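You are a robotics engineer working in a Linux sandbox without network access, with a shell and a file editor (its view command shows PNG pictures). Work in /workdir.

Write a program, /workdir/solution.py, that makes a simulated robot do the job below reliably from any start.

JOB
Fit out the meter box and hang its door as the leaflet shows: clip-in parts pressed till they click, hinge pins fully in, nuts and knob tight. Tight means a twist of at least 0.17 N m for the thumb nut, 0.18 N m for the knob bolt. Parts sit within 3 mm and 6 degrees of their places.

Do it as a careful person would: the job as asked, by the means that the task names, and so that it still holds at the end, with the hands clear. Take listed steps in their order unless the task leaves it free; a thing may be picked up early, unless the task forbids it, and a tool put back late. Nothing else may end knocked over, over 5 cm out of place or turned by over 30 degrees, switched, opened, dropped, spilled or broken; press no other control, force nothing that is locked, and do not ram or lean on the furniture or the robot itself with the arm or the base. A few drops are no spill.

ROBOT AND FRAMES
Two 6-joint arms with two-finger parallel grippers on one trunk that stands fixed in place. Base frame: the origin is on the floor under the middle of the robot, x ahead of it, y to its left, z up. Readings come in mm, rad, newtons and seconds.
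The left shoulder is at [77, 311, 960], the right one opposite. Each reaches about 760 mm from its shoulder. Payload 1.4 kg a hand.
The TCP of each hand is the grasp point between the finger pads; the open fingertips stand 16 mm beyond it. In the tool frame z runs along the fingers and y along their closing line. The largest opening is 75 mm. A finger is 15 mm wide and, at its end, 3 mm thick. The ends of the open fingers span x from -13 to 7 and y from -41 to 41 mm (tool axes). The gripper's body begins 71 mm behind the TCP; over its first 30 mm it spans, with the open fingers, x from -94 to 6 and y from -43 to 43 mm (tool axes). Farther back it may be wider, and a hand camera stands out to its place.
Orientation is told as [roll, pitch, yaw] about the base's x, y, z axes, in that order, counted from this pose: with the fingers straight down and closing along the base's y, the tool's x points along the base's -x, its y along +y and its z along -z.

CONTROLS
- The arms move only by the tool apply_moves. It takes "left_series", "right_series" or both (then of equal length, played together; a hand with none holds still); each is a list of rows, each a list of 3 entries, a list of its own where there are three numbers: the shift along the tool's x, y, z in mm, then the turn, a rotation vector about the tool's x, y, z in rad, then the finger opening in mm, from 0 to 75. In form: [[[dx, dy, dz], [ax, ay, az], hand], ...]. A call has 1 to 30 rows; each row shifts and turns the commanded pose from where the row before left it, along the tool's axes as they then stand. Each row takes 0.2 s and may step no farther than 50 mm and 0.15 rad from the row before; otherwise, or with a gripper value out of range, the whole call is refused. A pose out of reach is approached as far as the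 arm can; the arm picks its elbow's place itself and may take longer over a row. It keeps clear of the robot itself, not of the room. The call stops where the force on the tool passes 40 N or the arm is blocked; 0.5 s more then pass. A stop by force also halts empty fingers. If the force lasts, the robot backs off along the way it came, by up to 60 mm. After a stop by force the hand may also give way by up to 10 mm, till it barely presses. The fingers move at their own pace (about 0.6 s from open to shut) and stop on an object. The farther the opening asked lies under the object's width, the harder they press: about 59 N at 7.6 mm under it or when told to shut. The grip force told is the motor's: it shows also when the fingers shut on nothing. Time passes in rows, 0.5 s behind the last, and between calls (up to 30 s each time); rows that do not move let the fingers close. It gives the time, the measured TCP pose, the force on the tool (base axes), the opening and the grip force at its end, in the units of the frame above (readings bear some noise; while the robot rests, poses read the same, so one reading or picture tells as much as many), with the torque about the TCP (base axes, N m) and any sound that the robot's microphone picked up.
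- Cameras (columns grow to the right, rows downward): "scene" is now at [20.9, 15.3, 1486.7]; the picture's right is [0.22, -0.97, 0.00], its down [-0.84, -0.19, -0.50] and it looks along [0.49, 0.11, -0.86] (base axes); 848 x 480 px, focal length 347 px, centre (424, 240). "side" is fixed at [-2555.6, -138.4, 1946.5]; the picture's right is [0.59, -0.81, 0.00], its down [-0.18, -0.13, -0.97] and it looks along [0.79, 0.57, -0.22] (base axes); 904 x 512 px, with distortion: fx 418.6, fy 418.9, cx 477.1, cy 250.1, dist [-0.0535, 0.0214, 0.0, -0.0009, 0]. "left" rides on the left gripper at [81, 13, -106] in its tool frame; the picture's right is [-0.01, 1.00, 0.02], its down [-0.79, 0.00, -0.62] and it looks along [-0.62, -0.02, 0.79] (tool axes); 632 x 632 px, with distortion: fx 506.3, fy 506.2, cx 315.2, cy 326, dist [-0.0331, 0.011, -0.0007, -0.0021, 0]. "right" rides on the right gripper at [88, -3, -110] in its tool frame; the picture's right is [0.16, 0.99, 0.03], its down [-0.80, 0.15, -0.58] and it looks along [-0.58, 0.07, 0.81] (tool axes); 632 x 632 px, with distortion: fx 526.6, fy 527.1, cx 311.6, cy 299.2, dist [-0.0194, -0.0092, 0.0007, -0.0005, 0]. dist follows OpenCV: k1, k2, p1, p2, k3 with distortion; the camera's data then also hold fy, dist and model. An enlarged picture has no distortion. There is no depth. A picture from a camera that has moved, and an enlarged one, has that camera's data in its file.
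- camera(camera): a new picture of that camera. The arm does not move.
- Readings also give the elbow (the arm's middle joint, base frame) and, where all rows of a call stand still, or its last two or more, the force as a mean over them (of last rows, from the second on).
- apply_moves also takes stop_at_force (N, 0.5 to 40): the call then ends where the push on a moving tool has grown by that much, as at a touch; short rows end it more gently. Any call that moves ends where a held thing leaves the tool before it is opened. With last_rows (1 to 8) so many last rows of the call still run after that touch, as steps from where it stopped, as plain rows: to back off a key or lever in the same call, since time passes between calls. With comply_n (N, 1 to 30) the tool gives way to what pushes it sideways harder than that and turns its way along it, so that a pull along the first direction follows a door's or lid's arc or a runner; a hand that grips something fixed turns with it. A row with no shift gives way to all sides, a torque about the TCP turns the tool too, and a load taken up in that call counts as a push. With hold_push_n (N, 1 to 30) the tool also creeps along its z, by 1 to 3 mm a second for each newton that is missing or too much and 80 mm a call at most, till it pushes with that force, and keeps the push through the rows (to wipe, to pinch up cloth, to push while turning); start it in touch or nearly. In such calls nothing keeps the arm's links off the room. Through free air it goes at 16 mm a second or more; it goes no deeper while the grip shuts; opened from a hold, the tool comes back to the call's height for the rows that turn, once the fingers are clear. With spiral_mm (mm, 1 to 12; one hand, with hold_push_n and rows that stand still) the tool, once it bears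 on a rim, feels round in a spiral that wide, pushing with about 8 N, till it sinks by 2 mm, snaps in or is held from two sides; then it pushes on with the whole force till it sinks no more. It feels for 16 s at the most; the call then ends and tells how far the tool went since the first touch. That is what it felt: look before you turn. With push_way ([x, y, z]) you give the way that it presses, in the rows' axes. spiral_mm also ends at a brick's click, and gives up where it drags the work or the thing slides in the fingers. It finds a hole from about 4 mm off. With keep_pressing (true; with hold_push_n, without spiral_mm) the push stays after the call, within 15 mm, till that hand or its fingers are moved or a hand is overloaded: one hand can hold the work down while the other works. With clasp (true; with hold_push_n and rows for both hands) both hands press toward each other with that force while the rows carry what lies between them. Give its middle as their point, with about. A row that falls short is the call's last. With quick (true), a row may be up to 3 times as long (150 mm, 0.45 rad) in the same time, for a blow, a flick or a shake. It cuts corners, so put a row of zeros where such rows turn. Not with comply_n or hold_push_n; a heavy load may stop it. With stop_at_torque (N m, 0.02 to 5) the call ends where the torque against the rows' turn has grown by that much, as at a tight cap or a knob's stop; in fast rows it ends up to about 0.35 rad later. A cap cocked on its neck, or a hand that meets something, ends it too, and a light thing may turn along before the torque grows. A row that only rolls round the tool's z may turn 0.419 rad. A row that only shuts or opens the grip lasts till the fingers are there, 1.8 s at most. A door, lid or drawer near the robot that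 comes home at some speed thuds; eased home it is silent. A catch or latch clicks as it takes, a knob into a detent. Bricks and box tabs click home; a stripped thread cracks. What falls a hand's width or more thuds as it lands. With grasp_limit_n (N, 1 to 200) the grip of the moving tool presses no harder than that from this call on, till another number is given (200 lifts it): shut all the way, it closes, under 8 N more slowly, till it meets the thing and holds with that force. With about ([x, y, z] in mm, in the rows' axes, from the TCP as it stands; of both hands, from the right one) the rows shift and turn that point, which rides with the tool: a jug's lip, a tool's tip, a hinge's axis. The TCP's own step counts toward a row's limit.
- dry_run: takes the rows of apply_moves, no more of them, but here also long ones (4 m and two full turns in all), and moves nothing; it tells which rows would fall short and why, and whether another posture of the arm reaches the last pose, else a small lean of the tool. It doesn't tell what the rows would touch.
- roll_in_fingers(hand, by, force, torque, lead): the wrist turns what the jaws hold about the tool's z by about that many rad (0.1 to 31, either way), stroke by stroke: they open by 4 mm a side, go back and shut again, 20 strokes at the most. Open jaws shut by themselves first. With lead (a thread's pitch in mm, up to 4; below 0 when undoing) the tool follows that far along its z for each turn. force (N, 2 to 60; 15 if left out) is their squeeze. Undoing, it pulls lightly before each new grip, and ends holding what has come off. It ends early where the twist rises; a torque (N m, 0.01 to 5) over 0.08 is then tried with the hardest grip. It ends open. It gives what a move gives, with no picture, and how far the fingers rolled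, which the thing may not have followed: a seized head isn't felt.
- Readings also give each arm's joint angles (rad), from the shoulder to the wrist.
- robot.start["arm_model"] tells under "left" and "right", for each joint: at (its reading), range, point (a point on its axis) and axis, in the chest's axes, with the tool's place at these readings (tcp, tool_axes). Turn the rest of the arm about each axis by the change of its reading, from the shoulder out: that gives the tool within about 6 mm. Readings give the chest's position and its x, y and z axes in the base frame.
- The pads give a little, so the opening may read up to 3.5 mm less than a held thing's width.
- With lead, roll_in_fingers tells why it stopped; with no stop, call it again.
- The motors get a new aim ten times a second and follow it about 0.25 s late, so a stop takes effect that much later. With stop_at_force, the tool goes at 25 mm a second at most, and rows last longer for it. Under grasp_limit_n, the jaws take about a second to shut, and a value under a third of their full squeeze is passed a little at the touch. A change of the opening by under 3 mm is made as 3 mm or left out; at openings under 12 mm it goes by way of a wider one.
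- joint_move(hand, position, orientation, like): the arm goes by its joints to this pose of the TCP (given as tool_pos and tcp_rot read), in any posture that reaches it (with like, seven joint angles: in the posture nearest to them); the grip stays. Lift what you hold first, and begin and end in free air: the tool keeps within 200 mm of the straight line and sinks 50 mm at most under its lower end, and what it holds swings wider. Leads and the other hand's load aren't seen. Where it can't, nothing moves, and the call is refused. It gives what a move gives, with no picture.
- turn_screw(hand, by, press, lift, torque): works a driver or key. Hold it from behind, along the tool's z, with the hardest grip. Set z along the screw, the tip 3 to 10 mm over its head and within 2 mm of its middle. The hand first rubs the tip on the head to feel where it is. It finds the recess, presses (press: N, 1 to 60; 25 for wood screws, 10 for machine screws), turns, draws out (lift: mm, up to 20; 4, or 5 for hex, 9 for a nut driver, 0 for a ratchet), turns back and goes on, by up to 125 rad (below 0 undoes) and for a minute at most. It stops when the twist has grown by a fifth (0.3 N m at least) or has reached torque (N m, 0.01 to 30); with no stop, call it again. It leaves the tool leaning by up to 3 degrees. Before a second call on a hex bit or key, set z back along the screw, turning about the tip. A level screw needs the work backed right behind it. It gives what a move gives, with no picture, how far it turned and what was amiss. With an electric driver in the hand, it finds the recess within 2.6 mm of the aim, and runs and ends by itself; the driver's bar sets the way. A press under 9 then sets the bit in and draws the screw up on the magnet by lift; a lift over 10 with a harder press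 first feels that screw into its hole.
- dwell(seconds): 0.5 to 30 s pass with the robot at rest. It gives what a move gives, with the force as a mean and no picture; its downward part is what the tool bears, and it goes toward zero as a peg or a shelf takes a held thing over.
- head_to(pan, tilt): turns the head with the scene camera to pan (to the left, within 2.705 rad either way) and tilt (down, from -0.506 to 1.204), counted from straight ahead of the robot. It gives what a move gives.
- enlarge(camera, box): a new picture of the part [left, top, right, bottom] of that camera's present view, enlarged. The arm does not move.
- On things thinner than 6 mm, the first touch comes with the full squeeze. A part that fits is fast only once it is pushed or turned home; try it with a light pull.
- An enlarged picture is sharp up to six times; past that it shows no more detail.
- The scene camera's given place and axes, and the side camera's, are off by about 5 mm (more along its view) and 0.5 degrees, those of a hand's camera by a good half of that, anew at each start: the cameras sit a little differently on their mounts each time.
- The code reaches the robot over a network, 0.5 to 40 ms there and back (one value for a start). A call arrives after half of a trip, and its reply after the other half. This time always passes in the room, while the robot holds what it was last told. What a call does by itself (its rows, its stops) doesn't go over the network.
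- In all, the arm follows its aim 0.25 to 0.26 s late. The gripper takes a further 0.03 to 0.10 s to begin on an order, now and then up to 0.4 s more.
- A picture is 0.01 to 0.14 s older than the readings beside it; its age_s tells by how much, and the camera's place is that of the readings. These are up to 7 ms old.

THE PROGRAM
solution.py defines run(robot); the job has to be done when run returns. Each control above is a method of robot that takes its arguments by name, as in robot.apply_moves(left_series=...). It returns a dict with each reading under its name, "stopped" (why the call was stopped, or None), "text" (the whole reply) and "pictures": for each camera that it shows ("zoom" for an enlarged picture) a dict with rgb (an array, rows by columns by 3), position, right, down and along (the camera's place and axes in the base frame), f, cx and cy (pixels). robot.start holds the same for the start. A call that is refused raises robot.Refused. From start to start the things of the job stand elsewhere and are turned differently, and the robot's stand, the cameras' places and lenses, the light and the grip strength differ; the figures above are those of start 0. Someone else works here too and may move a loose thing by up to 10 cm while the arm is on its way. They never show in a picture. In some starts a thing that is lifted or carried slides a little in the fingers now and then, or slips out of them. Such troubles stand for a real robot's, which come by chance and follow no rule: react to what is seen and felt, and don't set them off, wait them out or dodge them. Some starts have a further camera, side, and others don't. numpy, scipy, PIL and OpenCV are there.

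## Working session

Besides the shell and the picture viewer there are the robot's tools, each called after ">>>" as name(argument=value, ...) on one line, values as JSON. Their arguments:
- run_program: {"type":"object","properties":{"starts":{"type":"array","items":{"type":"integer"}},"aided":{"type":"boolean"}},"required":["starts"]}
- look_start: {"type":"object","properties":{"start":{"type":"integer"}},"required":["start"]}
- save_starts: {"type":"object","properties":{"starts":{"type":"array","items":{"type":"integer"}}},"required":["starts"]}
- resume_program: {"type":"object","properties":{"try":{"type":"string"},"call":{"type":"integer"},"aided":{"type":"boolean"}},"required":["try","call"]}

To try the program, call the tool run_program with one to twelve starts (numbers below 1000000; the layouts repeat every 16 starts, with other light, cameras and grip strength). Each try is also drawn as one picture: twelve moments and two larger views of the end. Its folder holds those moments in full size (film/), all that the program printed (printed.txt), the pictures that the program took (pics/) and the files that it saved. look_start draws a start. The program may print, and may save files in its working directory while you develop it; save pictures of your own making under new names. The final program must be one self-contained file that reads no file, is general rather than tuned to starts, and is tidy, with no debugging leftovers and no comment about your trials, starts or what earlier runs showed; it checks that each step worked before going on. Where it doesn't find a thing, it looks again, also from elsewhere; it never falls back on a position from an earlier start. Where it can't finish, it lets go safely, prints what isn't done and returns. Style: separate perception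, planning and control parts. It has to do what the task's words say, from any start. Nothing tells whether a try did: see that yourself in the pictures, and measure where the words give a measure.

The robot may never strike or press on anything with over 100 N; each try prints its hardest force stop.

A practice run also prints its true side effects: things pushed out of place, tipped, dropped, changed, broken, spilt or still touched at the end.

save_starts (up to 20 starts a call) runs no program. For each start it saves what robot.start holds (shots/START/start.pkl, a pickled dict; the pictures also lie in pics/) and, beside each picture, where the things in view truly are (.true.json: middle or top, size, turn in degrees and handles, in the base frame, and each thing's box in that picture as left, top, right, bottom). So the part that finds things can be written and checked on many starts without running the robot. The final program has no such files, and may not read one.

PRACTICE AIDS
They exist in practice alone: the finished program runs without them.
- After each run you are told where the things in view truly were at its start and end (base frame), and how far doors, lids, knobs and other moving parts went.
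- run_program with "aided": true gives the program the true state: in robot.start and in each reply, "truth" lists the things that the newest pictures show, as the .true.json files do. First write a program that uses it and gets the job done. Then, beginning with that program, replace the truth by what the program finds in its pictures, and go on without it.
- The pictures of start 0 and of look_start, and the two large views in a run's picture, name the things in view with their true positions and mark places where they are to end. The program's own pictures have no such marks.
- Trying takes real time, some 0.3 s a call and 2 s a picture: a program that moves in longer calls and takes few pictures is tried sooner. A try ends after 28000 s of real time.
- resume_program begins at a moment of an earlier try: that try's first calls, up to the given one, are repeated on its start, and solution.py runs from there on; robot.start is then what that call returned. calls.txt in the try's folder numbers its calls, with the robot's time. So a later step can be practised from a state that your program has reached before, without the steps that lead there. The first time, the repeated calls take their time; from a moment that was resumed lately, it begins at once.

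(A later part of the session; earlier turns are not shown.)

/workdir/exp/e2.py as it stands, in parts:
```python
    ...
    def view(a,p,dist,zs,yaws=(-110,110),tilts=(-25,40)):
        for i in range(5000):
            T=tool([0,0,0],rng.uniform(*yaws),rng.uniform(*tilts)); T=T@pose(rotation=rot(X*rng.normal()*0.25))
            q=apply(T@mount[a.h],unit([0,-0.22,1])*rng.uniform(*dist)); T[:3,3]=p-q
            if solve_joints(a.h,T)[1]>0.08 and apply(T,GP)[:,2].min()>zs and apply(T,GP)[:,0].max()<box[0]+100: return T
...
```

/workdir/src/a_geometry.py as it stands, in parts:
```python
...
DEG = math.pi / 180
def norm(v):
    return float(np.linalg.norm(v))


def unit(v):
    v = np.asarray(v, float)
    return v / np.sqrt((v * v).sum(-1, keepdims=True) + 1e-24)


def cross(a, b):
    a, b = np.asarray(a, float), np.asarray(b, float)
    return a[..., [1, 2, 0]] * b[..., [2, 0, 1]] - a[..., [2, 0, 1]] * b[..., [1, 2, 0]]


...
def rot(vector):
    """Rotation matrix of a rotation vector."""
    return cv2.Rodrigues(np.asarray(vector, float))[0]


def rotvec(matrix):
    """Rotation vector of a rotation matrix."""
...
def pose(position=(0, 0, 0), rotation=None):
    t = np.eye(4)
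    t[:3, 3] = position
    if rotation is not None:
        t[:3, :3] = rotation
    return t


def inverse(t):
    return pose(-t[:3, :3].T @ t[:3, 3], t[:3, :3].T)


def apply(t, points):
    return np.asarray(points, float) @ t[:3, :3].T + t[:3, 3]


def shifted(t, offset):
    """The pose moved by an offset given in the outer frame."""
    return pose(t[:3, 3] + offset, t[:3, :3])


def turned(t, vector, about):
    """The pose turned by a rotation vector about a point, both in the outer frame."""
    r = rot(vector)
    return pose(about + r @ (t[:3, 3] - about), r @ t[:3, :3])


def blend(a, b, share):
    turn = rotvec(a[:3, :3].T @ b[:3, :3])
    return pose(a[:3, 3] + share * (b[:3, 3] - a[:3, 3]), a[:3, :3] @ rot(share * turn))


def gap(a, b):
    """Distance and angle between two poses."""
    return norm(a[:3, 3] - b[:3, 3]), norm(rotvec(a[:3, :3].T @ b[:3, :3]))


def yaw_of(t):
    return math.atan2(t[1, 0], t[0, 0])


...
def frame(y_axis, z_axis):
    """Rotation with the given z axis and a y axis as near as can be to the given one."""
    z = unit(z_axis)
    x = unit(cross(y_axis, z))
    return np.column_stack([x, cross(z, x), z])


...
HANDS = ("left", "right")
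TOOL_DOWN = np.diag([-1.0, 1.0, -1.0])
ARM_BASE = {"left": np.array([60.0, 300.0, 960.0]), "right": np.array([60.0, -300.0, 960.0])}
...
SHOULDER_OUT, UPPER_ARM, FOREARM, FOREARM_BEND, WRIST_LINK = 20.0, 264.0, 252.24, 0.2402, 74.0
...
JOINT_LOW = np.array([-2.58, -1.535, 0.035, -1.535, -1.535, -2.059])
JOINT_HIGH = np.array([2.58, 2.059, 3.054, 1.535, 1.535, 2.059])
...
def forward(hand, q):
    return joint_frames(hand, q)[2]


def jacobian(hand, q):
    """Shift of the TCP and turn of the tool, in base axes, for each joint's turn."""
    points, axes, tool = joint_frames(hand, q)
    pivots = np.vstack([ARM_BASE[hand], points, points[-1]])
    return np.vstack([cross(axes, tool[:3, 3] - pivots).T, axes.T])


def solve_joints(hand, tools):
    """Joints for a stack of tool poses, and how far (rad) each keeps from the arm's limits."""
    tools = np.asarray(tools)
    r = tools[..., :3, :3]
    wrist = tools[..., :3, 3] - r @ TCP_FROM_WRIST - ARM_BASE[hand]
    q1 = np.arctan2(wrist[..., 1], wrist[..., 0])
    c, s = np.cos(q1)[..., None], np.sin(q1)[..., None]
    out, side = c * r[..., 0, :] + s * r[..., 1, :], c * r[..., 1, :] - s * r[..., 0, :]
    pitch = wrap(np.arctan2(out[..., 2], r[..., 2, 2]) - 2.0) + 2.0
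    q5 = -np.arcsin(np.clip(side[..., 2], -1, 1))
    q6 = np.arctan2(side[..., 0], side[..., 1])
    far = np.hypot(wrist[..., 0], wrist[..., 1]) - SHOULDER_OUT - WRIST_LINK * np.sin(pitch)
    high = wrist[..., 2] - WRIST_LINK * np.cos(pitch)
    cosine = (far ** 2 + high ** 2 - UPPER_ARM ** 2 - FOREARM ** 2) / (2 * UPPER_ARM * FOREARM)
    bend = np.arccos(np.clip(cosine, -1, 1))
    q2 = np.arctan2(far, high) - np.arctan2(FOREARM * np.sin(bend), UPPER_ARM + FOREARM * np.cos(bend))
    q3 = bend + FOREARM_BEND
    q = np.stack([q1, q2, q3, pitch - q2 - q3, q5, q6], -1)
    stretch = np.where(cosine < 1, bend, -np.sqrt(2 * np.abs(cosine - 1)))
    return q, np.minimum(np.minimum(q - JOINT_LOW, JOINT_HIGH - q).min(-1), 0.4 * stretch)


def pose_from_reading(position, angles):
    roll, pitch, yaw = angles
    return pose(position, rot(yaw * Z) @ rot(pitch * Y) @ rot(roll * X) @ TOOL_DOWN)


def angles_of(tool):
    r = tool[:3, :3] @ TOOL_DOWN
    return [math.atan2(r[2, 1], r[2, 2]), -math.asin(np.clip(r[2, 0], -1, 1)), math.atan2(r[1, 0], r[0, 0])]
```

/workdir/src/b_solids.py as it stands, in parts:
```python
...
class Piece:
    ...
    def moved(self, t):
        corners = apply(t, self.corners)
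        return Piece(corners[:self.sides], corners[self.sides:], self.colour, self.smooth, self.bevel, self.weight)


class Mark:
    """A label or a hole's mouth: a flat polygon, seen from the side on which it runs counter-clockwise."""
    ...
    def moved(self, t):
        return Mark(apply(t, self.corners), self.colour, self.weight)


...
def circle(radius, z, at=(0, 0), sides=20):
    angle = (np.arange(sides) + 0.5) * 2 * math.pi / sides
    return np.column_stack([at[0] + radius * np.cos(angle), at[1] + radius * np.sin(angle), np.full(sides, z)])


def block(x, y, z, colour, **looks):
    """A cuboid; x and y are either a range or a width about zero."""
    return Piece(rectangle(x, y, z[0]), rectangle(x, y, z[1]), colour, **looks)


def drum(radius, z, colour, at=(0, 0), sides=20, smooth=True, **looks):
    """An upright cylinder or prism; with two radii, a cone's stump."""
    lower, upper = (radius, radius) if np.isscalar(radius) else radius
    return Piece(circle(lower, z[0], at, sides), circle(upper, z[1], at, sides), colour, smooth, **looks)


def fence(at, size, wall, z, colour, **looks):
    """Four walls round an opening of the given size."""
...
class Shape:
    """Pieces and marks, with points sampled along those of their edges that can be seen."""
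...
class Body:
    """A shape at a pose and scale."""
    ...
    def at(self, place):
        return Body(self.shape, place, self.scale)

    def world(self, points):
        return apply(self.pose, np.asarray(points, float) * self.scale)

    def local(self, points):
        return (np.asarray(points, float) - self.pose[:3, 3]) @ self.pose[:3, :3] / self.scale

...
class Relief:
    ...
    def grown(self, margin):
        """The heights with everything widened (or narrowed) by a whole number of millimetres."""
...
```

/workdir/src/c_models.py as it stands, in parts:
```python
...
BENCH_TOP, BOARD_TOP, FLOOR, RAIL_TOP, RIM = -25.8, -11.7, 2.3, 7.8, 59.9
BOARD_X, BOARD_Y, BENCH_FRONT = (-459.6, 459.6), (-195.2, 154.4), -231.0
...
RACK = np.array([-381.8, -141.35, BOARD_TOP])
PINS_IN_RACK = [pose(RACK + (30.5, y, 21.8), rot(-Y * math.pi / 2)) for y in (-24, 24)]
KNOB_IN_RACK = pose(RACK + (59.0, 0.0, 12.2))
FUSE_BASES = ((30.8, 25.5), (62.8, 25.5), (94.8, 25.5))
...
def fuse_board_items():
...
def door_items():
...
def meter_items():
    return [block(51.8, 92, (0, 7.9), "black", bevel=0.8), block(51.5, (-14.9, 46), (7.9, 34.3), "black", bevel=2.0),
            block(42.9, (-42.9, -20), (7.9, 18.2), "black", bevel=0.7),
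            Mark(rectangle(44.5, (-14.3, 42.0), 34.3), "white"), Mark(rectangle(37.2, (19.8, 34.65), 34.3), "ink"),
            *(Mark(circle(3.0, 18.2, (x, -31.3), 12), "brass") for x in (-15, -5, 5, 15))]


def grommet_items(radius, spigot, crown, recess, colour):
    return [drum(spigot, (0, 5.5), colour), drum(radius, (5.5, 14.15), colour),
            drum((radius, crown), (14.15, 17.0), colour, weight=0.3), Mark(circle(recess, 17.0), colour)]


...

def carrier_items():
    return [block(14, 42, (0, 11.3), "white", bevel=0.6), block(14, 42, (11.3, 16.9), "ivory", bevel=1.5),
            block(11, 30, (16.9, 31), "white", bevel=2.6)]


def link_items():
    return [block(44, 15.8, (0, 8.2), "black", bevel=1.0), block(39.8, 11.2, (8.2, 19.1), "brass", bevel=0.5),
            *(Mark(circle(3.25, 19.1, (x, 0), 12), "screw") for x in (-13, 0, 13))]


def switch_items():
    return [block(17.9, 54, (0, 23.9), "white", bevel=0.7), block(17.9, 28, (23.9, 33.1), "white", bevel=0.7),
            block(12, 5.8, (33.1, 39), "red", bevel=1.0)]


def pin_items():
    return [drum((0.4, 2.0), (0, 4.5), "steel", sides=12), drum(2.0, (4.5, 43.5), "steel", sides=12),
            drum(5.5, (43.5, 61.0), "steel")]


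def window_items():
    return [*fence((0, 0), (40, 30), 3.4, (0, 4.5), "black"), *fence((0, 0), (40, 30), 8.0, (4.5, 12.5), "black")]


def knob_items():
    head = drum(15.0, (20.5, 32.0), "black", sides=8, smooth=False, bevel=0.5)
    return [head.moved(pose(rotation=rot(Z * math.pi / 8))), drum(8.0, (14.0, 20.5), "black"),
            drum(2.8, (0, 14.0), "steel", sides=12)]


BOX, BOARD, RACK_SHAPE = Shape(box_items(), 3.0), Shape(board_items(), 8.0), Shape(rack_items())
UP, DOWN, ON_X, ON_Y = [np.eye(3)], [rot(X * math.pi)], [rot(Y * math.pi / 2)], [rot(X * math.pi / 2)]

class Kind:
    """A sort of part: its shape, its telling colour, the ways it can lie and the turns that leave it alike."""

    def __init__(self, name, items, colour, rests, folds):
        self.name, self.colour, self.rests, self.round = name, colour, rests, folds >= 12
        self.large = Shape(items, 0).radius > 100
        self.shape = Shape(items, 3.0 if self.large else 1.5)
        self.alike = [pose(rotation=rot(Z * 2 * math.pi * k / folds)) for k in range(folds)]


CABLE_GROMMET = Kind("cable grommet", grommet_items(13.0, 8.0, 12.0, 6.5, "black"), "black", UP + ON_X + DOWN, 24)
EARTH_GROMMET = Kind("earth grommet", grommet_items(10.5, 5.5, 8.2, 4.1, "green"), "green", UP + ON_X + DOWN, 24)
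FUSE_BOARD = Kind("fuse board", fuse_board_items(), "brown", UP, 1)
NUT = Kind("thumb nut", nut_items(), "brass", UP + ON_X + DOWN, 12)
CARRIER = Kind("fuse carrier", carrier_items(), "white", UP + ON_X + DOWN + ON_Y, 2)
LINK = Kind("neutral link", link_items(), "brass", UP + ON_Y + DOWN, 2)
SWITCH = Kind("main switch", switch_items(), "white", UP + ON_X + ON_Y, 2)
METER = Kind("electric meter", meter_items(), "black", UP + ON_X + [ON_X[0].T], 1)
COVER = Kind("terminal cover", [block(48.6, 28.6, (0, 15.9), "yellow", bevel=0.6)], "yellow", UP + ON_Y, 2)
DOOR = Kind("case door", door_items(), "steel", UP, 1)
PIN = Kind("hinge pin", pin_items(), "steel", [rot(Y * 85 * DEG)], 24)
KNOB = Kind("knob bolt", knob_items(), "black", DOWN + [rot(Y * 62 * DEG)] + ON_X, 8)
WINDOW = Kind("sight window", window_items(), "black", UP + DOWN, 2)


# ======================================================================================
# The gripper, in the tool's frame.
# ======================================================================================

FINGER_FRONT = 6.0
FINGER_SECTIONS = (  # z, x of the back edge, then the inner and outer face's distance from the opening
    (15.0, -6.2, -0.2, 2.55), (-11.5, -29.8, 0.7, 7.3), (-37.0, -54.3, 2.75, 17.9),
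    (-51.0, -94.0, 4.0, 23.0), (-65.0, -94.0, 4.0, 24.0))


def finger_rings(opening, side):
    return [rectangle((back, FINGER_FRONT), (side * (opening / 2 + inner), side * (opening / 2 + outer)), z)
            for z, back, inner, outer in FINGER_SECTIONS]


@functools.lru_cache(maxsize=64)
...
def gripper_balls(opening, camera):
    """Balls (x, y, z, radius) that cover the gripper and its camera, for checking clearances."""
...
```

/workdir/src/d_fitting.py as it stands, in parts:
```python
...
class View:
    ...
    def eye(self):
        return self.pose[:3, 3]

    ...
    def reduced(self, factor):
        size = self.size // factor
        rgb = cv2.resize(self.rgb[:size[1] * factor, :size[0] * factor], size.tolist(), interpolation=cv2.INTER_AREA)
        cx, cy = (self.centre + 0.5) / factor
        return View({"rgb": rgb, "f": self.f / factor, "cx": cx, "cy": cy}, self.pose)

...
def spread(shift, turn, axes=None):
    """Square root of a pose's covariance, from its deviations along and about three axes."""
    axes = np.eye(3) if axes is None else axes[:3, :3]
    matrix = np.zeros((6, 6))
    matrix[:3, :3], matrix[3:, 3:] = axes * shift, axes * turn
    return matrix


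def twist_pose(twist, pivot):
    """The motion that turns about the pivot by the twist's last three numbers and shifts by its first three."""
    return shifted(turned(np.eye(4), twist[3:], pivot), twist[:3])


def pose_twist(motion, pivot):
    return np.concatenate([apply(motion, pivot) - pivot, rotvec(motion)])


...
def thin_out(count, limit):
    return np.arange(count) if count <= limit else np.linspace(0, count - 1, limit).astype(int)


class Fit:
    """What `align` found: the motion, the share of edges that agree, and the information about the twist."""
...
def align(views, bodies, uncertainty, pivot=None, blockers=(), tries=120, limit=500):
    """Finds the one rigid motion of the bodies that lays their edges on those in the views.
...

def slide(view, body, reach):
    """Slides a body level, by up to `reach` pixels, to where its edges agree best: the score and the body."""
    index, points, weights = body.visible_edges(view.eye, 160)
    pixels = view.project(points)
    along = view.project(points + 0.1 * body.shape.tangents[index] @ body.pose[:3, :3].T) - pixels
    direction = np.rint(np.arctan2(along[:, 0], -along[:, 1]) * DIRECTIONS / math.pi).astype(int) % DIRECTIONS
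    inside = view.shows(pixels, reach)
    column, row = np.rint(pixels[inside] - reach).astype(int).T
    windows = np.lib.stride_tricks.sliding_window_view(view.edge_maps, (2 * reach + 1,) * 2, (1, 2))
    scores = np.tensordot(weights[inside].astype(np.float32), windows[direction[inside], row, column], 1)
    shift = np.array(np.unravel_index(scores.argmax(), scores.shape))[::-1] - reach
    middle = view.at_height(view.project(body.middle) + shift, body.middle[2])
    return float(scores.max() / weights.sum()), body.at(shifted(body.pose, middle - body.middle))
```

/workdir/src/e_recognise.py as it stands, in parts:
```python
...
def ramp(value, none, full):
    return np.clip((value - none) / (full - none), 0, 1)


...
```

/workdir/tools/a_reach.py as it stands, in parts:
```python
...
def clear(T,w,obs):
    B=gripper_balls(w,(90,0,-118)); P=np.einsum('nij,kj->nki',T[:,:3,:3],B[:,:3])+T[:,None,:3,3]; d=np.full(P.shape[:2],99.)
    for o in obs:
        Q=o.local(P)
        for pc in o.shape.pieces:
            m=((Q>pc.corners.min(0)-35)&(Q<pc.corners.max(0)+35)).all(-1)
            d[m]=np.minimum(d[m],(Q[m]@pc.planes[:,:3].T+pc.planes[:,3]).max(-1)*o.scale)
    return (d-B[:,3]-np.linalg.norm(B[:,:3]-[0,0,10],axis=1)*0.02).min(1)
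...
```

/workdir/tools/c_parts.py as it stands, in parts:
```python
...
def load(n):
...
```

View /tmp/s.jpg

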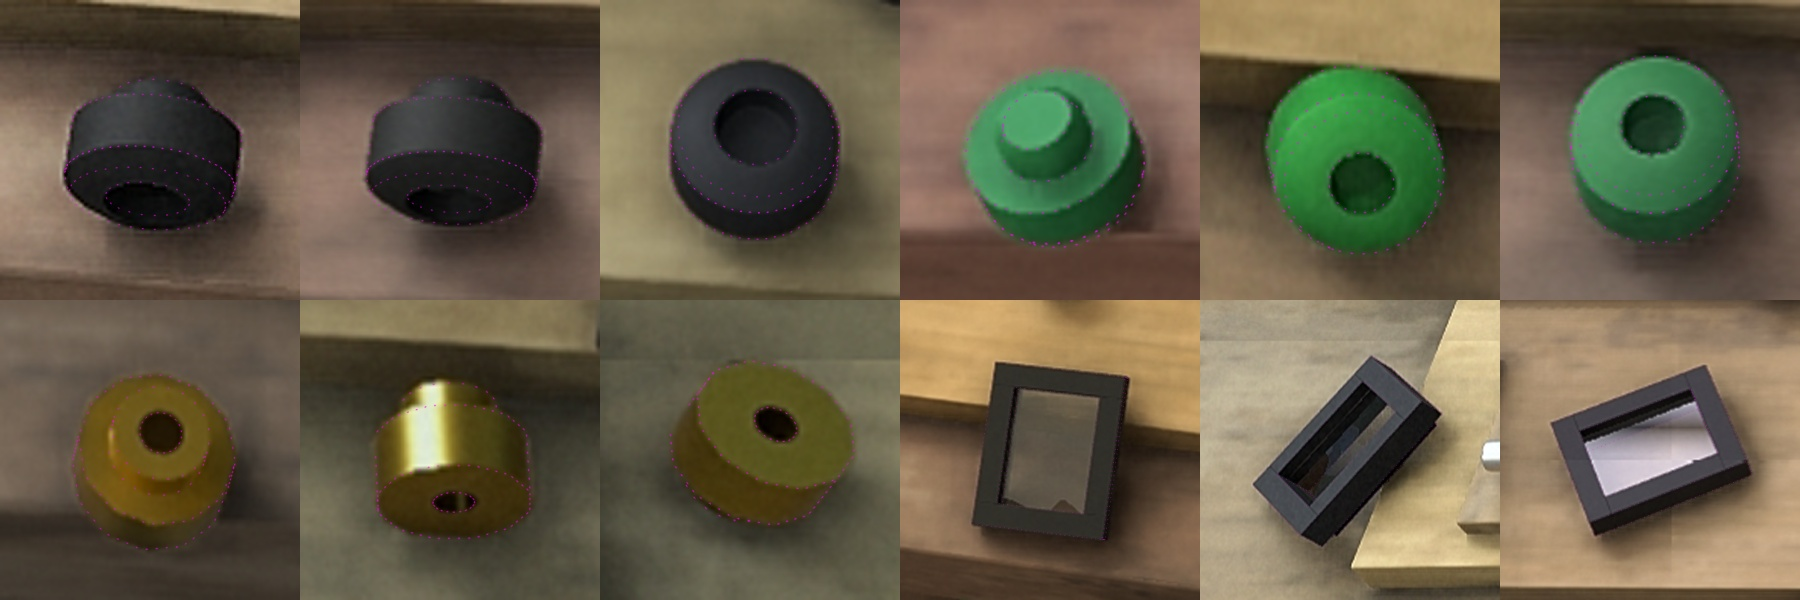

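```bash
cd /workdir && export OMP_NUM_THREADS=1 && python - <<'E'
s=open('src/c_models.py').read()
a=s.index('def grommet_items'); b=s.index('def carrier_items')
s=s[:a]+'''def grommet_items(radius, colour):
    spigot, recess = radius - 5.0, radius - 6.5
    return [drum((spigot - 1.3, spigot), (0, 1.6), colour, weight=0.6), drum(spigot, (1.6, 5.5), colour, weight=0.6),
            drum(radius, (5.5, 14.0), colour), drum((radius, recess), (14.0, 17.0), colour, weight=0.6)]


def nut_items():
    return [drum(7.0, (0, 6.0), "brass"), drum(11.6, (6.0, 16.0), "brass", sides=12),
            Mark(circle(3.1, 16.0), "hole"), Mark(circle(3.1, 0.0)[::-1], "hole")]


'''+s[b:]
s=s.replace("(0, 4.5), \"black\"), *fence((0, 0), (40, 30), 8.0, (4.5, 12.5)","(0, 4.0), \"black\"), *fence((0, 0), (40, 30), 8.0, (4.0, 12.7)")
a=s.index('class Kind'); b=s.index('# ====',a)
s=s[:a]+'''class Kind:
    """A sort of part.

    `colour` tells it from the bench, `rests` are the ways it can lie, `folds` counts the turns about z that
    leave it alike, `holds` are the pairs of faces to take it by, and `weight` is in newtons.
    """

    def __init__(self, name, items, colour, rests, folds, holds, weight=0.2):
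        self.name, self.colour, self.rests, self.holds, self.weight = name, colour, rests, holds, weight
        self.round, self.large = folds >= 8, Shape(items, 0).radius > 100
        self.shape = Shape(items, 3.0 if self.large else 1.5)
        self.alike = np.array([pose(rotation=rot(Z * 2 * math.pi * k / folds)) for k in range(folds)])


Hold = collections.namedtuple("Hold", "across width length z at", defaults=[(0, 0)])

CABLE_GROMMET = Kind("cable grommet", grommet_items(13.0, "black"), "black", UP + ON_X + DOWN, 24,
                     [Hold(X, 25.7, 9, (5.5, 14))])
EARTH_GROMMET = Kind("earth grommet", grommet_items(10.6, "green"), "green", UP + ON_X + DOWN, 24,
                     [Hold(X, 21.0, 9, (5.5, 14))])
FUSE_BOARD = Kind("fuse board", fuse_board_items(), "brown", UP, 1,
                  [Hold(Y, 52.2, 24, (4.1, 19), FUSE_BASES[0]), Hold(X, 4.85, 36, (9, 19), (21.1, 23)),
                   Hold(X, 36.85, 36, (9, 19), (37.1, 23))], 2.0)
NUT = Kind("thumb nut", nut_items(), "brass", UP + ON_X + DOWN, 12, [Hold(X, 22.5, 9, (6, 16))])
CARRIER = Kind("fuse carrier", carrier_items(), "white", UP + ON_X + DOWN + ON_Y, 2,
               [Hold(X, 11, 27, (18, 30)), Hold(Y, 30, 9, (18, 30)), Hold(Y, 42, 13, (0, 16)), Hold(X, 14, 40, (0, 16))])
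LINK = Kind("neutral link", link_items(), "brass", UP + ON_Y + DOWN, 2,
            [Hold(Y, 11.2, 39, (8.2, 19)), Hold(X, 39.8, 11, (8.2, 19))], 0.4)
SWITCH = Kind("main switch", switch_items(), "white", UP + ON_X + ON_Y, 2,
              [Hold(X, 17.9, 28, (15, 33)), Hold(Y, 54, 17, (8, 23.9)), Hold(Y, 28, 17, (23.9, 33))], 0.5)
METER = Kind("electric meter", meter_items(), "black", UP + ON_X + [ON_X[0].T], 1,
             [Hold(X, 51.5, 44, (12, 33), (0, 7)), Hold(Y, 60.9, 44, (19, 33), (0, 15.5))], 1.5)
COVER = Kind("terminal cover", [block(48.6, 28.6, (0, 15.9), "yellow", bevel=0.6)], "yellow", UP + ON_Y, 2,
             [Hold(X, 48.6, 28, (2, 15.9)), Hold(Y, 28.6, 48, (2, 15.9))])
DOOR = Kind("case door", door_items(), "steel", UP, 1, [Hold(Y, 10, 50, (33, 41.5), (0, -12))], 4.0)
PIN = Kind("hinge pin", pin_items(), "steel", [rot(Y * 85 * DEG)], 24, [Hold(X, 10.9, 7, (43.5, 61))])
KNOB = Kind("knob bolt", knob_items(), "black", DOWN + [rot(Y * 62 * DEG)] + ON_X, 8, [Hold(X, 27.7, 11, (20.5, 32))])
WINDOW = Kind("sight window", window_items(), "black", UP + DOWN, 2,
              [Hold(X, 56, 45, (4, 12.7)), Hold(Y, 46, 55, (4, 12.7))])


'''+s[b:]
s=s.replace('''    head = drum(15.0, (20.5, 32.0), "black", sides=8, smooth=False, bevel=0.5)
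    return [head.moved(pose(rotation=rot(Z * math.pi / 8))), drum(8.0''','''    return [drum(15.0, (20.5, 32.0), "black", sides=8, smooth=False, bevel=0.5), drum(8.0''').replace("pose(RACK + (59.0, 0.0, 12.2))","pose(RACK + (59.0, 0.0, 12.2), rot(Z * math.pi / 8))")
open('src/c_models.py','w').write(s)
s=open('src/b_solids.py').read()
s=s.replace('''    def local(self''','''    def place(self, local):
        """The pose in the room of a pose given in the shape's own measures."""
        return pose(self.world(local[:3, 3]), self.pose[:3, :3] @ local[:3, :3])

    def local(self''')
open('src/b_solids.py','w').write(s)
E
cat > src/f_calibration.py <<'E'


# ======================================================================================
# Perception, part 3: where the hands and the cameras truly are.
# ======================================================================================

PLAY = -np.array([0.16, 0.08, 0.05, 0.03, 0.05, 0.06]) * DEG
Posture = collections.namedtuple("Posture", "reading strain")


class Calibration:
    """A Kalman filter over the box's place and size, the cameras' mounts and the errors of the joint readings.

    A joint's true angle is its reading plus a fixed offset, a sag under the arm's weight, some play against the
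    way it is strained, and a small remainder (the trim) that holds only near the latest look.
    """

    def __init__(self, box, mounts):
        fields = {"box": ([*box.pose[:3, 3], yaw_of(box.pose), box.scale], [25, 25, 25, 0.04, 0.04]),
                  "scene": (np.zeros(6), [6, 6, 9, 0.01, 0.01, 0.01])}
        for hand in HANDS:
            fields[hand] = np.zeros(6), [3, 3, 3.5, 0.005, 0.005, 0.005]
            fields[hand, "offset"] = np.zeros(6), np.array([1.5, 1.5, 2, 3, 3, 3]) * DEG
            fields[hand, "play"] = PLAY, np.full(6, 0.08 * DEG)
            fields[hand, "sag"] = np.zeros(6), np.full(6, 0.3 * DEG / 500)
            fields[hand, "trim"] = np.zeros(6), np.zeros(6)
        ends = np.cumsum([len(mean) for mean, _ in fields.values()])
        self.slot = {name: slice(end - len(mean), end) for (name, (mean, _)), end in zip(fields.items(), ends)}
        self.state = np.concatenate([mean for mean, _ in fields.values()])
        self.covariance = np.diag(np.concatenate([deviation for _, deviation in fields.values()]) ** 2)
        self.mounts = mounts

    def __getitem__(self, name):
        return self.state[self.slot[name]]

    @property
    def box(self):
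        *position, yaw, scale = self["box"]
        return Body(BOX, pose(position, rot(yaw * Z)), scale)

    def mount(self, camera):
        """A hand camera's pose in its tool's frame; the scene camera's in the room."""
        return self.mounts[camera] @ pose(self[camera][:3], rot(self[camera][3:]))

    def error(self, hand, posture):
        """True joint angles less their readings."""
        return (self[hand, "offset"] + self[hand, "trim"] + self[hand, "play"] * posture.strain
                + self[hand, "sag"] * jacobian(hand, posture.reading)[2])

    def tool(self, hand, posture):
        return forward(hand, posture.reading + self.error(hand, posture))

    def settle(self, *names):
        """From now on these fields count as known."""
        for name in names:
            self.covariance[self.slot[name]] = self.covariance[:, self.slot[name]] = 0

    def forget_trim(self, hand):
        slot = self.slot[hand, "trim"]
        self.settle((hand, "trim"))
        self.state[slot] = 0
        self.covariance[slot, slot] = np.diag(np.array([0.1, 0.1, 0.15, 0.2, 0.2, 0.2]) * DEG) ** 2

    def _slopes(self, predict):
        state, here = self.state, predict()
        slopes = np.zeros((6, len(state)))
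        for index in np.flatnonzero(np.diag(self.covariance)):
            self.state = state.copy()
            self.state[index] += 1e-6
            slopes[:, index] = (predict() - here) / 1e-6
        self.state = state
        return here, slopes

    def observe(self, camera, view, bodies, pivot, noise, least, blockers=()):
        """Learns from one picture of bodies whose places are known but for `noise` (see `spread`).

        `camera()` gives the camera's pose among these bodies by the filter's state. Gives the fit's score.
        """
        view.pose = camera()

        def predict():
            return pose_twist(view.pose @ inverse(camera()), pivot)

        noise = noise @ noise.T
        expected, slopes = self._slopes(predict)
        doubt = 1.5 * np.linalg.cholesky(slopes @ self.covariance @ slopes.T + noise)
        wide = norm(doubt[:3]) > 12
        fit = align_widely(view, bodies, doubt, pivot, blockers) if wide else align([view], bodies, doubt, pivot, blockers)
        if fit.score >= least:
            noise, before = noise + np.linalg.inv(fit.information + np.diag([1e-4] * 3 + [1] * 3)), self.state
            for again in range(2 * wide, -1, -1):
                gain = self.covariance @ slopes.T @ np.linalg.inv(slopes @ self.covariance @ slopes.T + noise)
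                self.state = before + gain @ (fit.twist - expected + slopes @ (self.state - before))
                if again:
                    expected, slopes = self._slopes(predict)
            keep = np.eye(len(before)) - gain @ slopes
            self.covariance = keep @ self.covariance @ keep.T + gain @ noise @ gain.T
            view.pose = camera()
        return fit.score
E
python - <<'E'
s=open('/workdir/src/d_fitting.py').read()
s=s.replace('''def slide(''','''def align_widely(view, bodies, uncertainty, pivot, blockers=()):
    """`align` for a large uncertainty: first on a reduced picture, from several starting places."""
    random, coarse = np.random.default_rng(0), view.reduced(2)
    best, best_score = np.eye(4), -1.0
    for attempt in range(10):
        start = twist_pose(uncertainty @ random.standard_normal(uncertainty.shape[1]) * 0.5 * (attempt > 0), pivot)
        for share in (0.7, 0.25):
            fit = align([coarse], [body.at(start @ body.pose) for body in bodies], share * uncertainty, pivot, blockers, 300)
            start = fit.motion @ start
        if fit.score > best_score:
            best, best_score = start, fit.score
        if best_score > 0.5:
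            break
    fit = align([view], [body.at(best @ body.pose) for body in bodies], spread(2.0, 0.008), apply(best, pivot), blockers)
    return Fit(pose_twist(fit.motion @ best, pivot), pivot, fit.score, fit.information, fit.samples)


def slide(''')
open('/workdir/src/d_fitting.py','w').write(s)
E
cat > src/g_planning.py <<'E'


# ======================================================================================
# Planning: grasps, places to set a part down between grasps, and ways through the air.
# ======================================================================================

FINGERTIP = FINGER_SECTIONS[0][0]
HOVER = 28.0
PARKED = {"left": pose((190, 470, 1000), rot(Z * 30 * DEG) @ TOOL_DOWN),
          "right": pose((190, -400, 1000), rot(Z * -15 * DEG) @ TOOL_DOWN)}
Grasp = collections.namedtuple("Grasp", "hand tool width")
Transfer = collections.namedtuple("Transfer", "grasp place final")


@functools.lru_cache(maxsize=None)
def grasp_table(kind, scale):
    """All sound grasps on a kind: the tool's poses in the part's frame, the widths and how poorly each holds."""
    body, rows = Body(kind.shape, np.eye(4), scale), []
    grid = np.array(list(itertools.product(np.linspace(-0.45, 0.45, 10), repeat=2)))
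    for hold in kind.holds:
        along, height, width = cross(hold.across, Z), hold.z[1] - hold.z[0], hold.width * scale
        middle = np.array([*hold.at, np.mean(hold.z)]) * scale
        face = middle + grid @ np.array([along * min(hold.length, 30), Z * height]) * scale
        balls = gripper_balls(round(width + 2), (90, 0, -118))
        for angle, side, depth in itertools.product(np.arange(-172.5, 181, 7.5) * DEG, (1, -1), (1.5, 4, 6.5, 10)):
            rotation = frame(side * hold.across, math.sin(angle) * along - math.cos(angle) * Z)
            tool = pose(middle - rotation @ (0, 0, FINGERTIP - depth), rotation)
            x, _, z = apply(inverse(tool), face).T
            on_pad = (z < FINGERTIP) & (z > -5) & (x < FINGER_FRONT) & (x > -6 - 0.5 * (FINGERTIP - z))
            area = on_pad.mean() * min(hold.length, 30) * height
            if area > 30 and (body.distance(apply(tool, balls[:, :3])) - balls[:, 3]).min() > 0:
                rows.append((tool, width, 2.5 * ramp(area, min(0.95 * hold.length * height, 150), 30)))
    tools, widths, flaws = map(np.array, zip(*rows))
    turns = kind.alike[:len(kind.alike) // 2] if kind.round else kind.alike[:1]
    return (turns[:, None] @ tools).reshape(-1, 4, 4), np.tile(widths, len(turns)), np.tile(flaws, len(turns))


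def lifted(tools, height):
    tools = np.array(tools)
    tools[..., 2, 3] += height
    return tools


class Space:
    """The room that the hands have: over the relief, short of the leaflet behind the box and of the bench's ends."""

    MARGINS = (0, 1, 2, 3, 4, 6, 8, 11, 15, 19, 24, 30, 38, 48)

    def __init__(self, relief, home, cameras):
        self.relief, self.home, self.cameras = relief, home, cameras

    def balls(self, hand, opening, load=None):
        balls = gripper_balls(round(opening), self.cameras[hand]).copy()
        balls[:, 3] += 0.015 * np.linalg.norm(balls[:, ::2] - (0, FINGERTIP), axis=1)
        if load is None:
            return balls
        points = load.world(load.shape.points[thin_out(len(load.shape.points), 200)])
        return np.vstack([balls, np.column_stack([points, np.zeros(len(points))])])

    def clearance(self, tools, balls, steps=(-2, 0, 1, 2, 3, 5)):
        """For each tool pose, how far the balls keep from the relief (up to the last step), and from the bounds."""
        points = (balls[:, :3] @ np.swapaxes(tools[:, :3, :3], 1, 2) + tools[:, None, :3, 3]).astype(np.float32)
        cells, free = self.relief.cells(points), np.full(points.shape[:2], -999.0, np.float32)
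        over = points[..., 2] - balls[:, 3].astype(np.float32) - np.float32(self.relief.bench)
        for step in steps:
            margins = np.abs(np.subtract.outer(balls[:, 3] + step, self.MARGINS)).argmin(1)
            for number in np.unique(margins):
                some = np.flatnonzero(margins == number)
                heights = self.relief.grown(self.MARGINS[number]).ravel()[cells[:, some]]
                free[:, some] = np.maximum(free[:, some], np.minimum(over[:, some] - heights / np.float32(10), step))
        x, y, z = np.moveaxis(self.home.local(points), -1, 0)
        bounds = np.minimum(np.maximum(BOARD_Y[1] + 12 + 0.2 * z - y, np.abs(x) - 300), 640 - x) - balls[:, 3]
        return np.column_stack([free.min(1), bounds.min(1)])

    def route(self, hand, start, goal, opening, load=None):
        """Joint waypoints from one posture to another, by the lowest way that keeps clear."""
        balls, steps = self.balls(hand, opening, load), (0, 3, 6, 12)
        ends = np.array([forward(hand, start), forward(hand, goal)])
        at_ends = self.clearance(ends, balls, steps)
        best, least = None, math.inf
        for corners in self._detours(hand, start, goal, ends):
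            tools = np.array([forward(hand, a + (b - a) * share) for a, b in zip(corners, corners[1:])
                              for share in np.linspace(0, 1, 2 + int(sweep(b - a) / 14))])
            away = np.linalg.norm(tools[:, None, :3, 3] - ends[:, :3, 3], axis=2)
            needed = np.minimum((at_ends - 2.5 + 0.15 * np.maximum(away - 60, 0)[..., None]).min(1), 11)
            lack = float((needed - self.clearance(tools, balls, steps)).max())
            if lack < least:
                best, least = corners, lack
            if lack <= 0:
                break
        return best if least < 8 else None

    def _detours(self, hand, start, goal, ends):
        yield [start, goal]
        for rise, back in sorted(itertools.product((0, 20, 45, 75, 110, 150), (0, 50, 110)), key=sum):
            height = ends[:, 2, 3].max() + rise
            ups = [reachable_near(hand, lifted(end, (height - end[2, 3]) * share)) for end in ends for share in (0.5, 1)]
            backs = [reachable_near(hand, shifted(forward(hand, up), -back * X)) for up in ups[1::2] if back]
            yield [start, ups[0], ups[1], *backs, ups[3], ups[2], goal]


def sweep(turns):
    """About how far (mm) the gripper's outermost points go with these turns of the joints."""
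    return norm(turns * [500, 450, 300, 220, 180, 200])


def reachable_near(hand, tool):
    """Joints for a tool pose, leaning the tool outward about its TCP if it is out of reach."""
    side = cross(unit((tool[:3, 3] - ARM_BASE[hand]) * [1, 1, 0]), Z)
    leans = np.arange(0, 0.7, 0.02)
    joints, margins = solve_joints(hand, [turned(tool, lean * side, tool[:3, 3]) for lean in leans])
    return np.clip(joints[np.argmax(np.minimum(margins, 0.1) - 0.05 * leans)], JOINT_LOW + 0.05, JOINT_HIGH - 0.05)


class Planner:
    """Finds the cheapest chain of picks and puts that takes a part from where it lies to one of some places."""

    PICK_COST = 4.0

    def __init__(self, kind, scale, space, offsets):
        self.tools, self.widths, self.flaws = grasp_table(kind, scale)
        self.space, self.offsets = space, offsets

    def _reach_costs(self, place):
        """For each hand and grasp at one place, the cost of the posture."""
        tools = place @ self.tools
        costs = np.full((2, len(tools)), np.inf)
        some = np.flatnonzero(tools[:, 2, 2] < -0.1)
        lean = np.arccos(-tools[some, 2, 2].clip(-1, 1)) ** 2
        for number, hand in enumerate(HANDS):
            if norm(place[:2, 3] - ARM_BASE[hand][:2]) < 820:
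                margin = np.minimum(*(solve_joints(hand, lifted(tools[some], rise), self.offsets[hand])[1] + 0.001 * rise
                                      for rise in (0, HOVER)))
                costs[number, some] = np.where(margin > 0.09, 2 * ramp(margin, 0.25, 0.09) + lean, np.inf)
        return costs

    def _crowding_costs(self, place, costs, spare):
        """Adds the cost of coming close to things, with the fingers opened by `spare`."""
        for (number, hand), width in itertools.product(enumerate(HANDS), np.unique(self.widths)):
            some = np.flatnonzero(np.isfinite(costs[number]) & (self.widths == width))
            balls = self.space.balls(hand, min(width + spare, 75))
            if len(some):
                costs[number, some], before = np.inf, costs[number].copy()
                some = some[self.space.clearance(place @ self.tools[some], balls[::-5], (0,)).min(1) >= 0]
                free = self.space.clearance(place @ self.tools[some], balls).min(1)
                costs[number, some] = before[some] + np.where(free > 0, 4 * ramp(free, 5, 0) ** 2, np.inf)
        return costs

    def first_transfer(self, start, goals, stops, goal_flaws=0.0, start_flaws=0.0):
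        """The first pick and put of the best chain, or None. `stops` are places where the part may be set down."""
        places = [start, *goals, *stops]
        costs = np.array([self._reach_costs(place) for place in places]) + self.flaws / 2
        tilts = np.abs((np.array(places)[:, None, 2, :3] * self.tools[:, :3, 1]).sum(-1))
        costs[0] += np.where(tilts[0] < 0.65, 6 * tilts[0] ** 2, np.inf) + start_flaws
        costs[1:1 + len(goals)] += goal_flaws
        costs[1 + len(goals):] += np.where(tilts[1 + len(goals):, None] < 0.1, 0, np.inf)
        costs, checked = costs.reshape(len(places), -1), set()
        while True:
            chain = self._cheapest_chain(costs, len(goals))
            if not chain:
                return None
            fresh = {0, *(place for _, place in chain)} - checked
            if not fresh:
                number, index = divmod(chain[0][0], len(self.tools))
                grasp = Grasp(HANDS[number], self.tools[index], self.widths[index])
                return Transfer(grasp, places[chain[0][1]], len(chain) == 1)
            for place in fresh:
                self._crowding_costs(places[place], costs[place].reshape(2, -1), 5 if 0 < place <= len(goals) else 7)
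            checked |= fresh

    def _cheapest_chain(self, costs, goal_count):
        """Pairs of grasp and place that lead from place 0 to a goal."""
        to_go = np.full(len(costs), np.inf)
        to_go[1:1 + goal_count] = 0
        stages = []
        for _ in range(4):
            onward = costs + to_go[:, None]
            totals = costs + onward.min(0) + self.PICK_COST
            to_go = totals.min(1)
            stages.append((to_go[0], totals.argmin(1), onward))
            to_go[0] = np.inf
            if min(stage[0] for stage in stages) < to_go.min() + self.PICK_COST:
                break
        length = int(np.argmin([stage[0] for stage in stages]))
        chain, place = [], 0
        for _, grasps, onward in stages[length::-1] if np.isfinite(stages[length][0]) else []:
            chain.append((grasps[place], int(onward[:, grasps[place]].argmin())))
            place = chain[-1][1]
        return chain


def viewing_postures(hand, mount, box, count):
    """Postures, as unlike as can be, from which a hand's camera sees the box from a safe height."""
    random, tools = np.random.default_rng(0), []
    for _ in range(2500):
        rotation = rot(Z * random.uniform(-1.9, 1.9)) @ rot(np.append(random.uniform(-0.6, 0.6, 2), 0)) @ TOOL_DOWN
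        sight = rotation @ apply(mount, (0, -30, random.uniform(270, 400)))
        tools.append(pose(box.world((*random.uniform(-40, 40, 2), 20)) - sight, rotation))
    joints, margins = solve_joints(hand, tools)
    joints = joints[(margins > 0.22) & (np.array(tools)[:, 2, 3] > box.world((0, 0, RIM))[2] + 85)]
    chosen = [joints[np.argmin(np.linalg.norm(joints - np.median(joints, 0), axis=1))]]
    while len(chosen) < count:
        chosen.append(joints[np.argmax(np.linalg.norm((joints[:, None] - chosen) * [2, 2, 1, 1, 1, 0.5], axis=2).min(1))])
    return chosen
E
python - <<'E'
s=open('/workdir/src/a_geometry.py').read()
s=s.replace('def solve_joints(hand, tools):\n    """Joints for a stack of tool poses, and how far (rad) each keeps from the arm\'s limits."""','def solve_joints(hand, tools, offset=np.zeros(6)):\n    """Joints for a stack of tool poses, and how far (rad) they and their readings keep from the arm\'s limits."""')
s=s.replace('''    return q, np.minimum(np.minimum(q - JOINT_LOW, JOINT_HIGH - q).min(-1), 0.4 * stretch)''','''    low, high = JOINT_LOW + np.maximum(offset, 0), JOINT_HIGH + np.minimum(offset, 0)
    return q, np.minimum(np.minimum(q - low, high - q).min(-1), 0.4 * (stretch - max(offset[2], 0)))''')
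open('/workdir/src/a_geometry.py','w').write(s)
E
cat > src/h_control.py <<'E'


# ======================================================================================
# Control, part 1: moving the soft arms.  Each joint acts as a spring with friction, so the
# commanded pose is set ahead of the wanted one by what friction, load and push will take.
# ======================================================================================

STIFFNESS = np.array([80e3, 80e3, 80e3, 10e3, 10e3, 10e3])
Waypoint = collections.namedtuple("Waypoint", "joints torques")


class Trouble(Exception):
    """An action did not come out as it should."""


def friction(joints):
    return np.array([0.24, 0.5 + 0.6 * abs(math.sin(joints[1])), 0.5, 0.38, 0.38, 0.38]) * DEG


def eased(count):
    """Shares of a way, one for each row, that start and end gently."""
    t = np.arange(1, count + 1) / count
    return t - 0.85 * np.sin(2 * math.pi * t) / (2 * math.pi)


class Arm:
    def __init__(self, robot, hand, calibration):
        self.robot, self.hand, self.calibration = robot, hand, calibration
        self.command, self.in_step, self.sounds = None, False, ""
        self.note(robot.start)
        self.opening = min(self.width, 75.0)
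        self.target, self.torques = self.joints, np.zeros(6)
        self.load, self.weight = None, 0.0

    def note(self, reply):
        """Takes this arm's readings from a reply; after a stop the commanded pose is no longer known exactly."""
        read = pose_from_reading(reply[self.hand + "_tool_pos"], reply[self.hand + "_tcp_rot"])
        if self.command is None or reply["stopped"]:
            self.command, self.in_step = read, False
        reading, aim = solve_joints(self.hand, [read, self.command])[0]
        self.posture = Posture(reading, np.clip((aim - reading) / friction(reading), -1, 1))
        self.width = reply[self.hand + "_gripper_width"]
        self.sounds += reply.get("text", "")

    @property
    def joints(self):
        return self.posture.reading + self.calibration.error(self.hand, self.posture)

    @property
    def tool(self):
        return forward(self.hand, self.joints)

    def solve(self, tool):
        return solve_joints(self.hand, tool, self.calibration[self.hand, "offset"])

    def get_in_step(self):
        """Makes the commanded pose a known one again. The hand has to be in free air."""
        reply = self.robot.joint_move(hand=self.hand, position=self.command[:3, 3].tolist(),
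                                      orientation=angles_of(self.command))
        self.in_step = True
        self.note(reply)
        self.target = self.joints

    def rows(self, waypoints):
        """The rows of apply_moves that lead through the waypoints."""
        rows, reached, heading = [], self.joints, self.posture.strain
        error, last = reached - self.posture.reading, solve_joints(self.hand, self.command)[0]
        for joints, torques in waypoints:
            moving = np.abs(joints - reached) > 0.05 * DEG
            heading, reached = np.where(moving, np.sign(joints - reached), heading), np.where(moving, joints, reached)
            lead = heading * friction(joints) + (torques + self.weight * jacobian(self.hand, joints)[2]) / STIFFNESS
            error = self.calibration.error(self.hand, Posture(joints - error, np.clip(lead / friction(joints), -1, 1)))
            aim = np.clip(joints - error + lead, JOINT_LOW + 0.02, JOINT_HIGH - 0.02)
            aim[2] = max(aim[2], FOREARM_BEND + 0.12)
            distance, angle = gap(self.command, forward(self.hand, aim))
            count = 1 + int(max(distance / 46, angle / 0.138))
            for step in range(1, count + 1):
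                command = forward(self.hand, last + (aim - last) * step / count)
                change = inverse(self.command) @ command
                rows.append([change[:3, 3].tolist(), rotvec(change).tolist(), self.opening])
                self.command = command
            last, self.target, self.torques = aim, joints, torques
        return rows

    def line(self, goal, force=(0, 0, 0), at=None, moment=(0, 0, 0), speed=40.0):
        """Waypoints straight to a tool pose, building up a force (at a point; else at the TCP) and a moment."""
        start = forward(self.hand, self.target)
        lever = np.zeros(3) if at is None else at - goal[:3, 3]
        torques = np.concatenate([force, moment + cross(lever, force)]) @ jacobian(self.hand, self.solve(goal)[0])
        distance, angle = gap(start, goal)
        strain = np.abs((torques - self.torques) / STIFFNESS).max()
        shares = eased(min(2 + int(max(distance, 150 * angle, 200 * strain) / (0.2 * speed)), 26))
        joints, margins = self.solve([blend(start, goal, share) for share in shares])
        if margins[-1] < 0.01:
            raise Trouble("a pose is out of reach")
        return [Waypoint(q, self.torques + share * (torques - self.torques)) for q, share in zip(joints, shares)]

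    def glide(self, goal, *push, **options):
        path = self.line(goal, *push, **options)
        drive({self: path + path[-1:]})

    def home_in(self, goal, tolerance=0.8, **options):
        """Goes to a pose in free air, and corrects what the readings show to be left."""
        self.glide(goal, **options)
        for _ in range(3):
            if gap(self.tool, goal)[0] > tolerance:
                self.target = self.joints
                self.glide(goal, speed=5.0)

    def fly(self, corners):
        """Goes through joint postures at a steady pace."""
        lengths = np.cumsum([0] + [sweep(b - a) + 1e-6 for a, b in zip(corners, corners[1:])])
        marks = np.union1d(lengths[1:], lengths[-1] * eased(3 + int(lengths[-1] / (25 if self.weight > 1 else 36))))
        path = np.column_stack([np.interp(marks, lengths, column) for column in np.transpose(corners)])
        drive({self: [Waypoint(joints, np.zeros(6)) for joints in path]})

    def set_fingers(self, opening, **options):
        self.opening = float(np.clip(opening, 0, 75))
        play({self: [[[0, 0, 0], [0, 0, 0], self.opening]] * 2}, **options)


def drive(paths, **options):
    """Takes one arm, or both together, through waypoints."""
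    play({arm: arm.rows(path) for arm, path in paths.items()}, **options)


def play(series, **options):
    count = max(len(rows) for rows in series.values())
    series = {arm: rows + [[[0, 0, 0], [0, 0, 0], arm.opening]] * (count - len(rows)) for arm, rows in series.items()}
    for first in range(0, count, 30):
        robot = next(iter(series)).robot
        reply = robot.apply_moves(**{arm.hand + "_series": rows[first:first + 30] for arm, rows in series.items()}, **options)
        for arm in series:
            arm.note(reply)
            if reply["stopped"]:
                arm.target, arm.torques = arm.joints, np.zeros(6)
        if reply["stopped"]:
            raise Trouble(f"the move was stopped: {reply['stopped']}")
E
```

```text
(no output)
```

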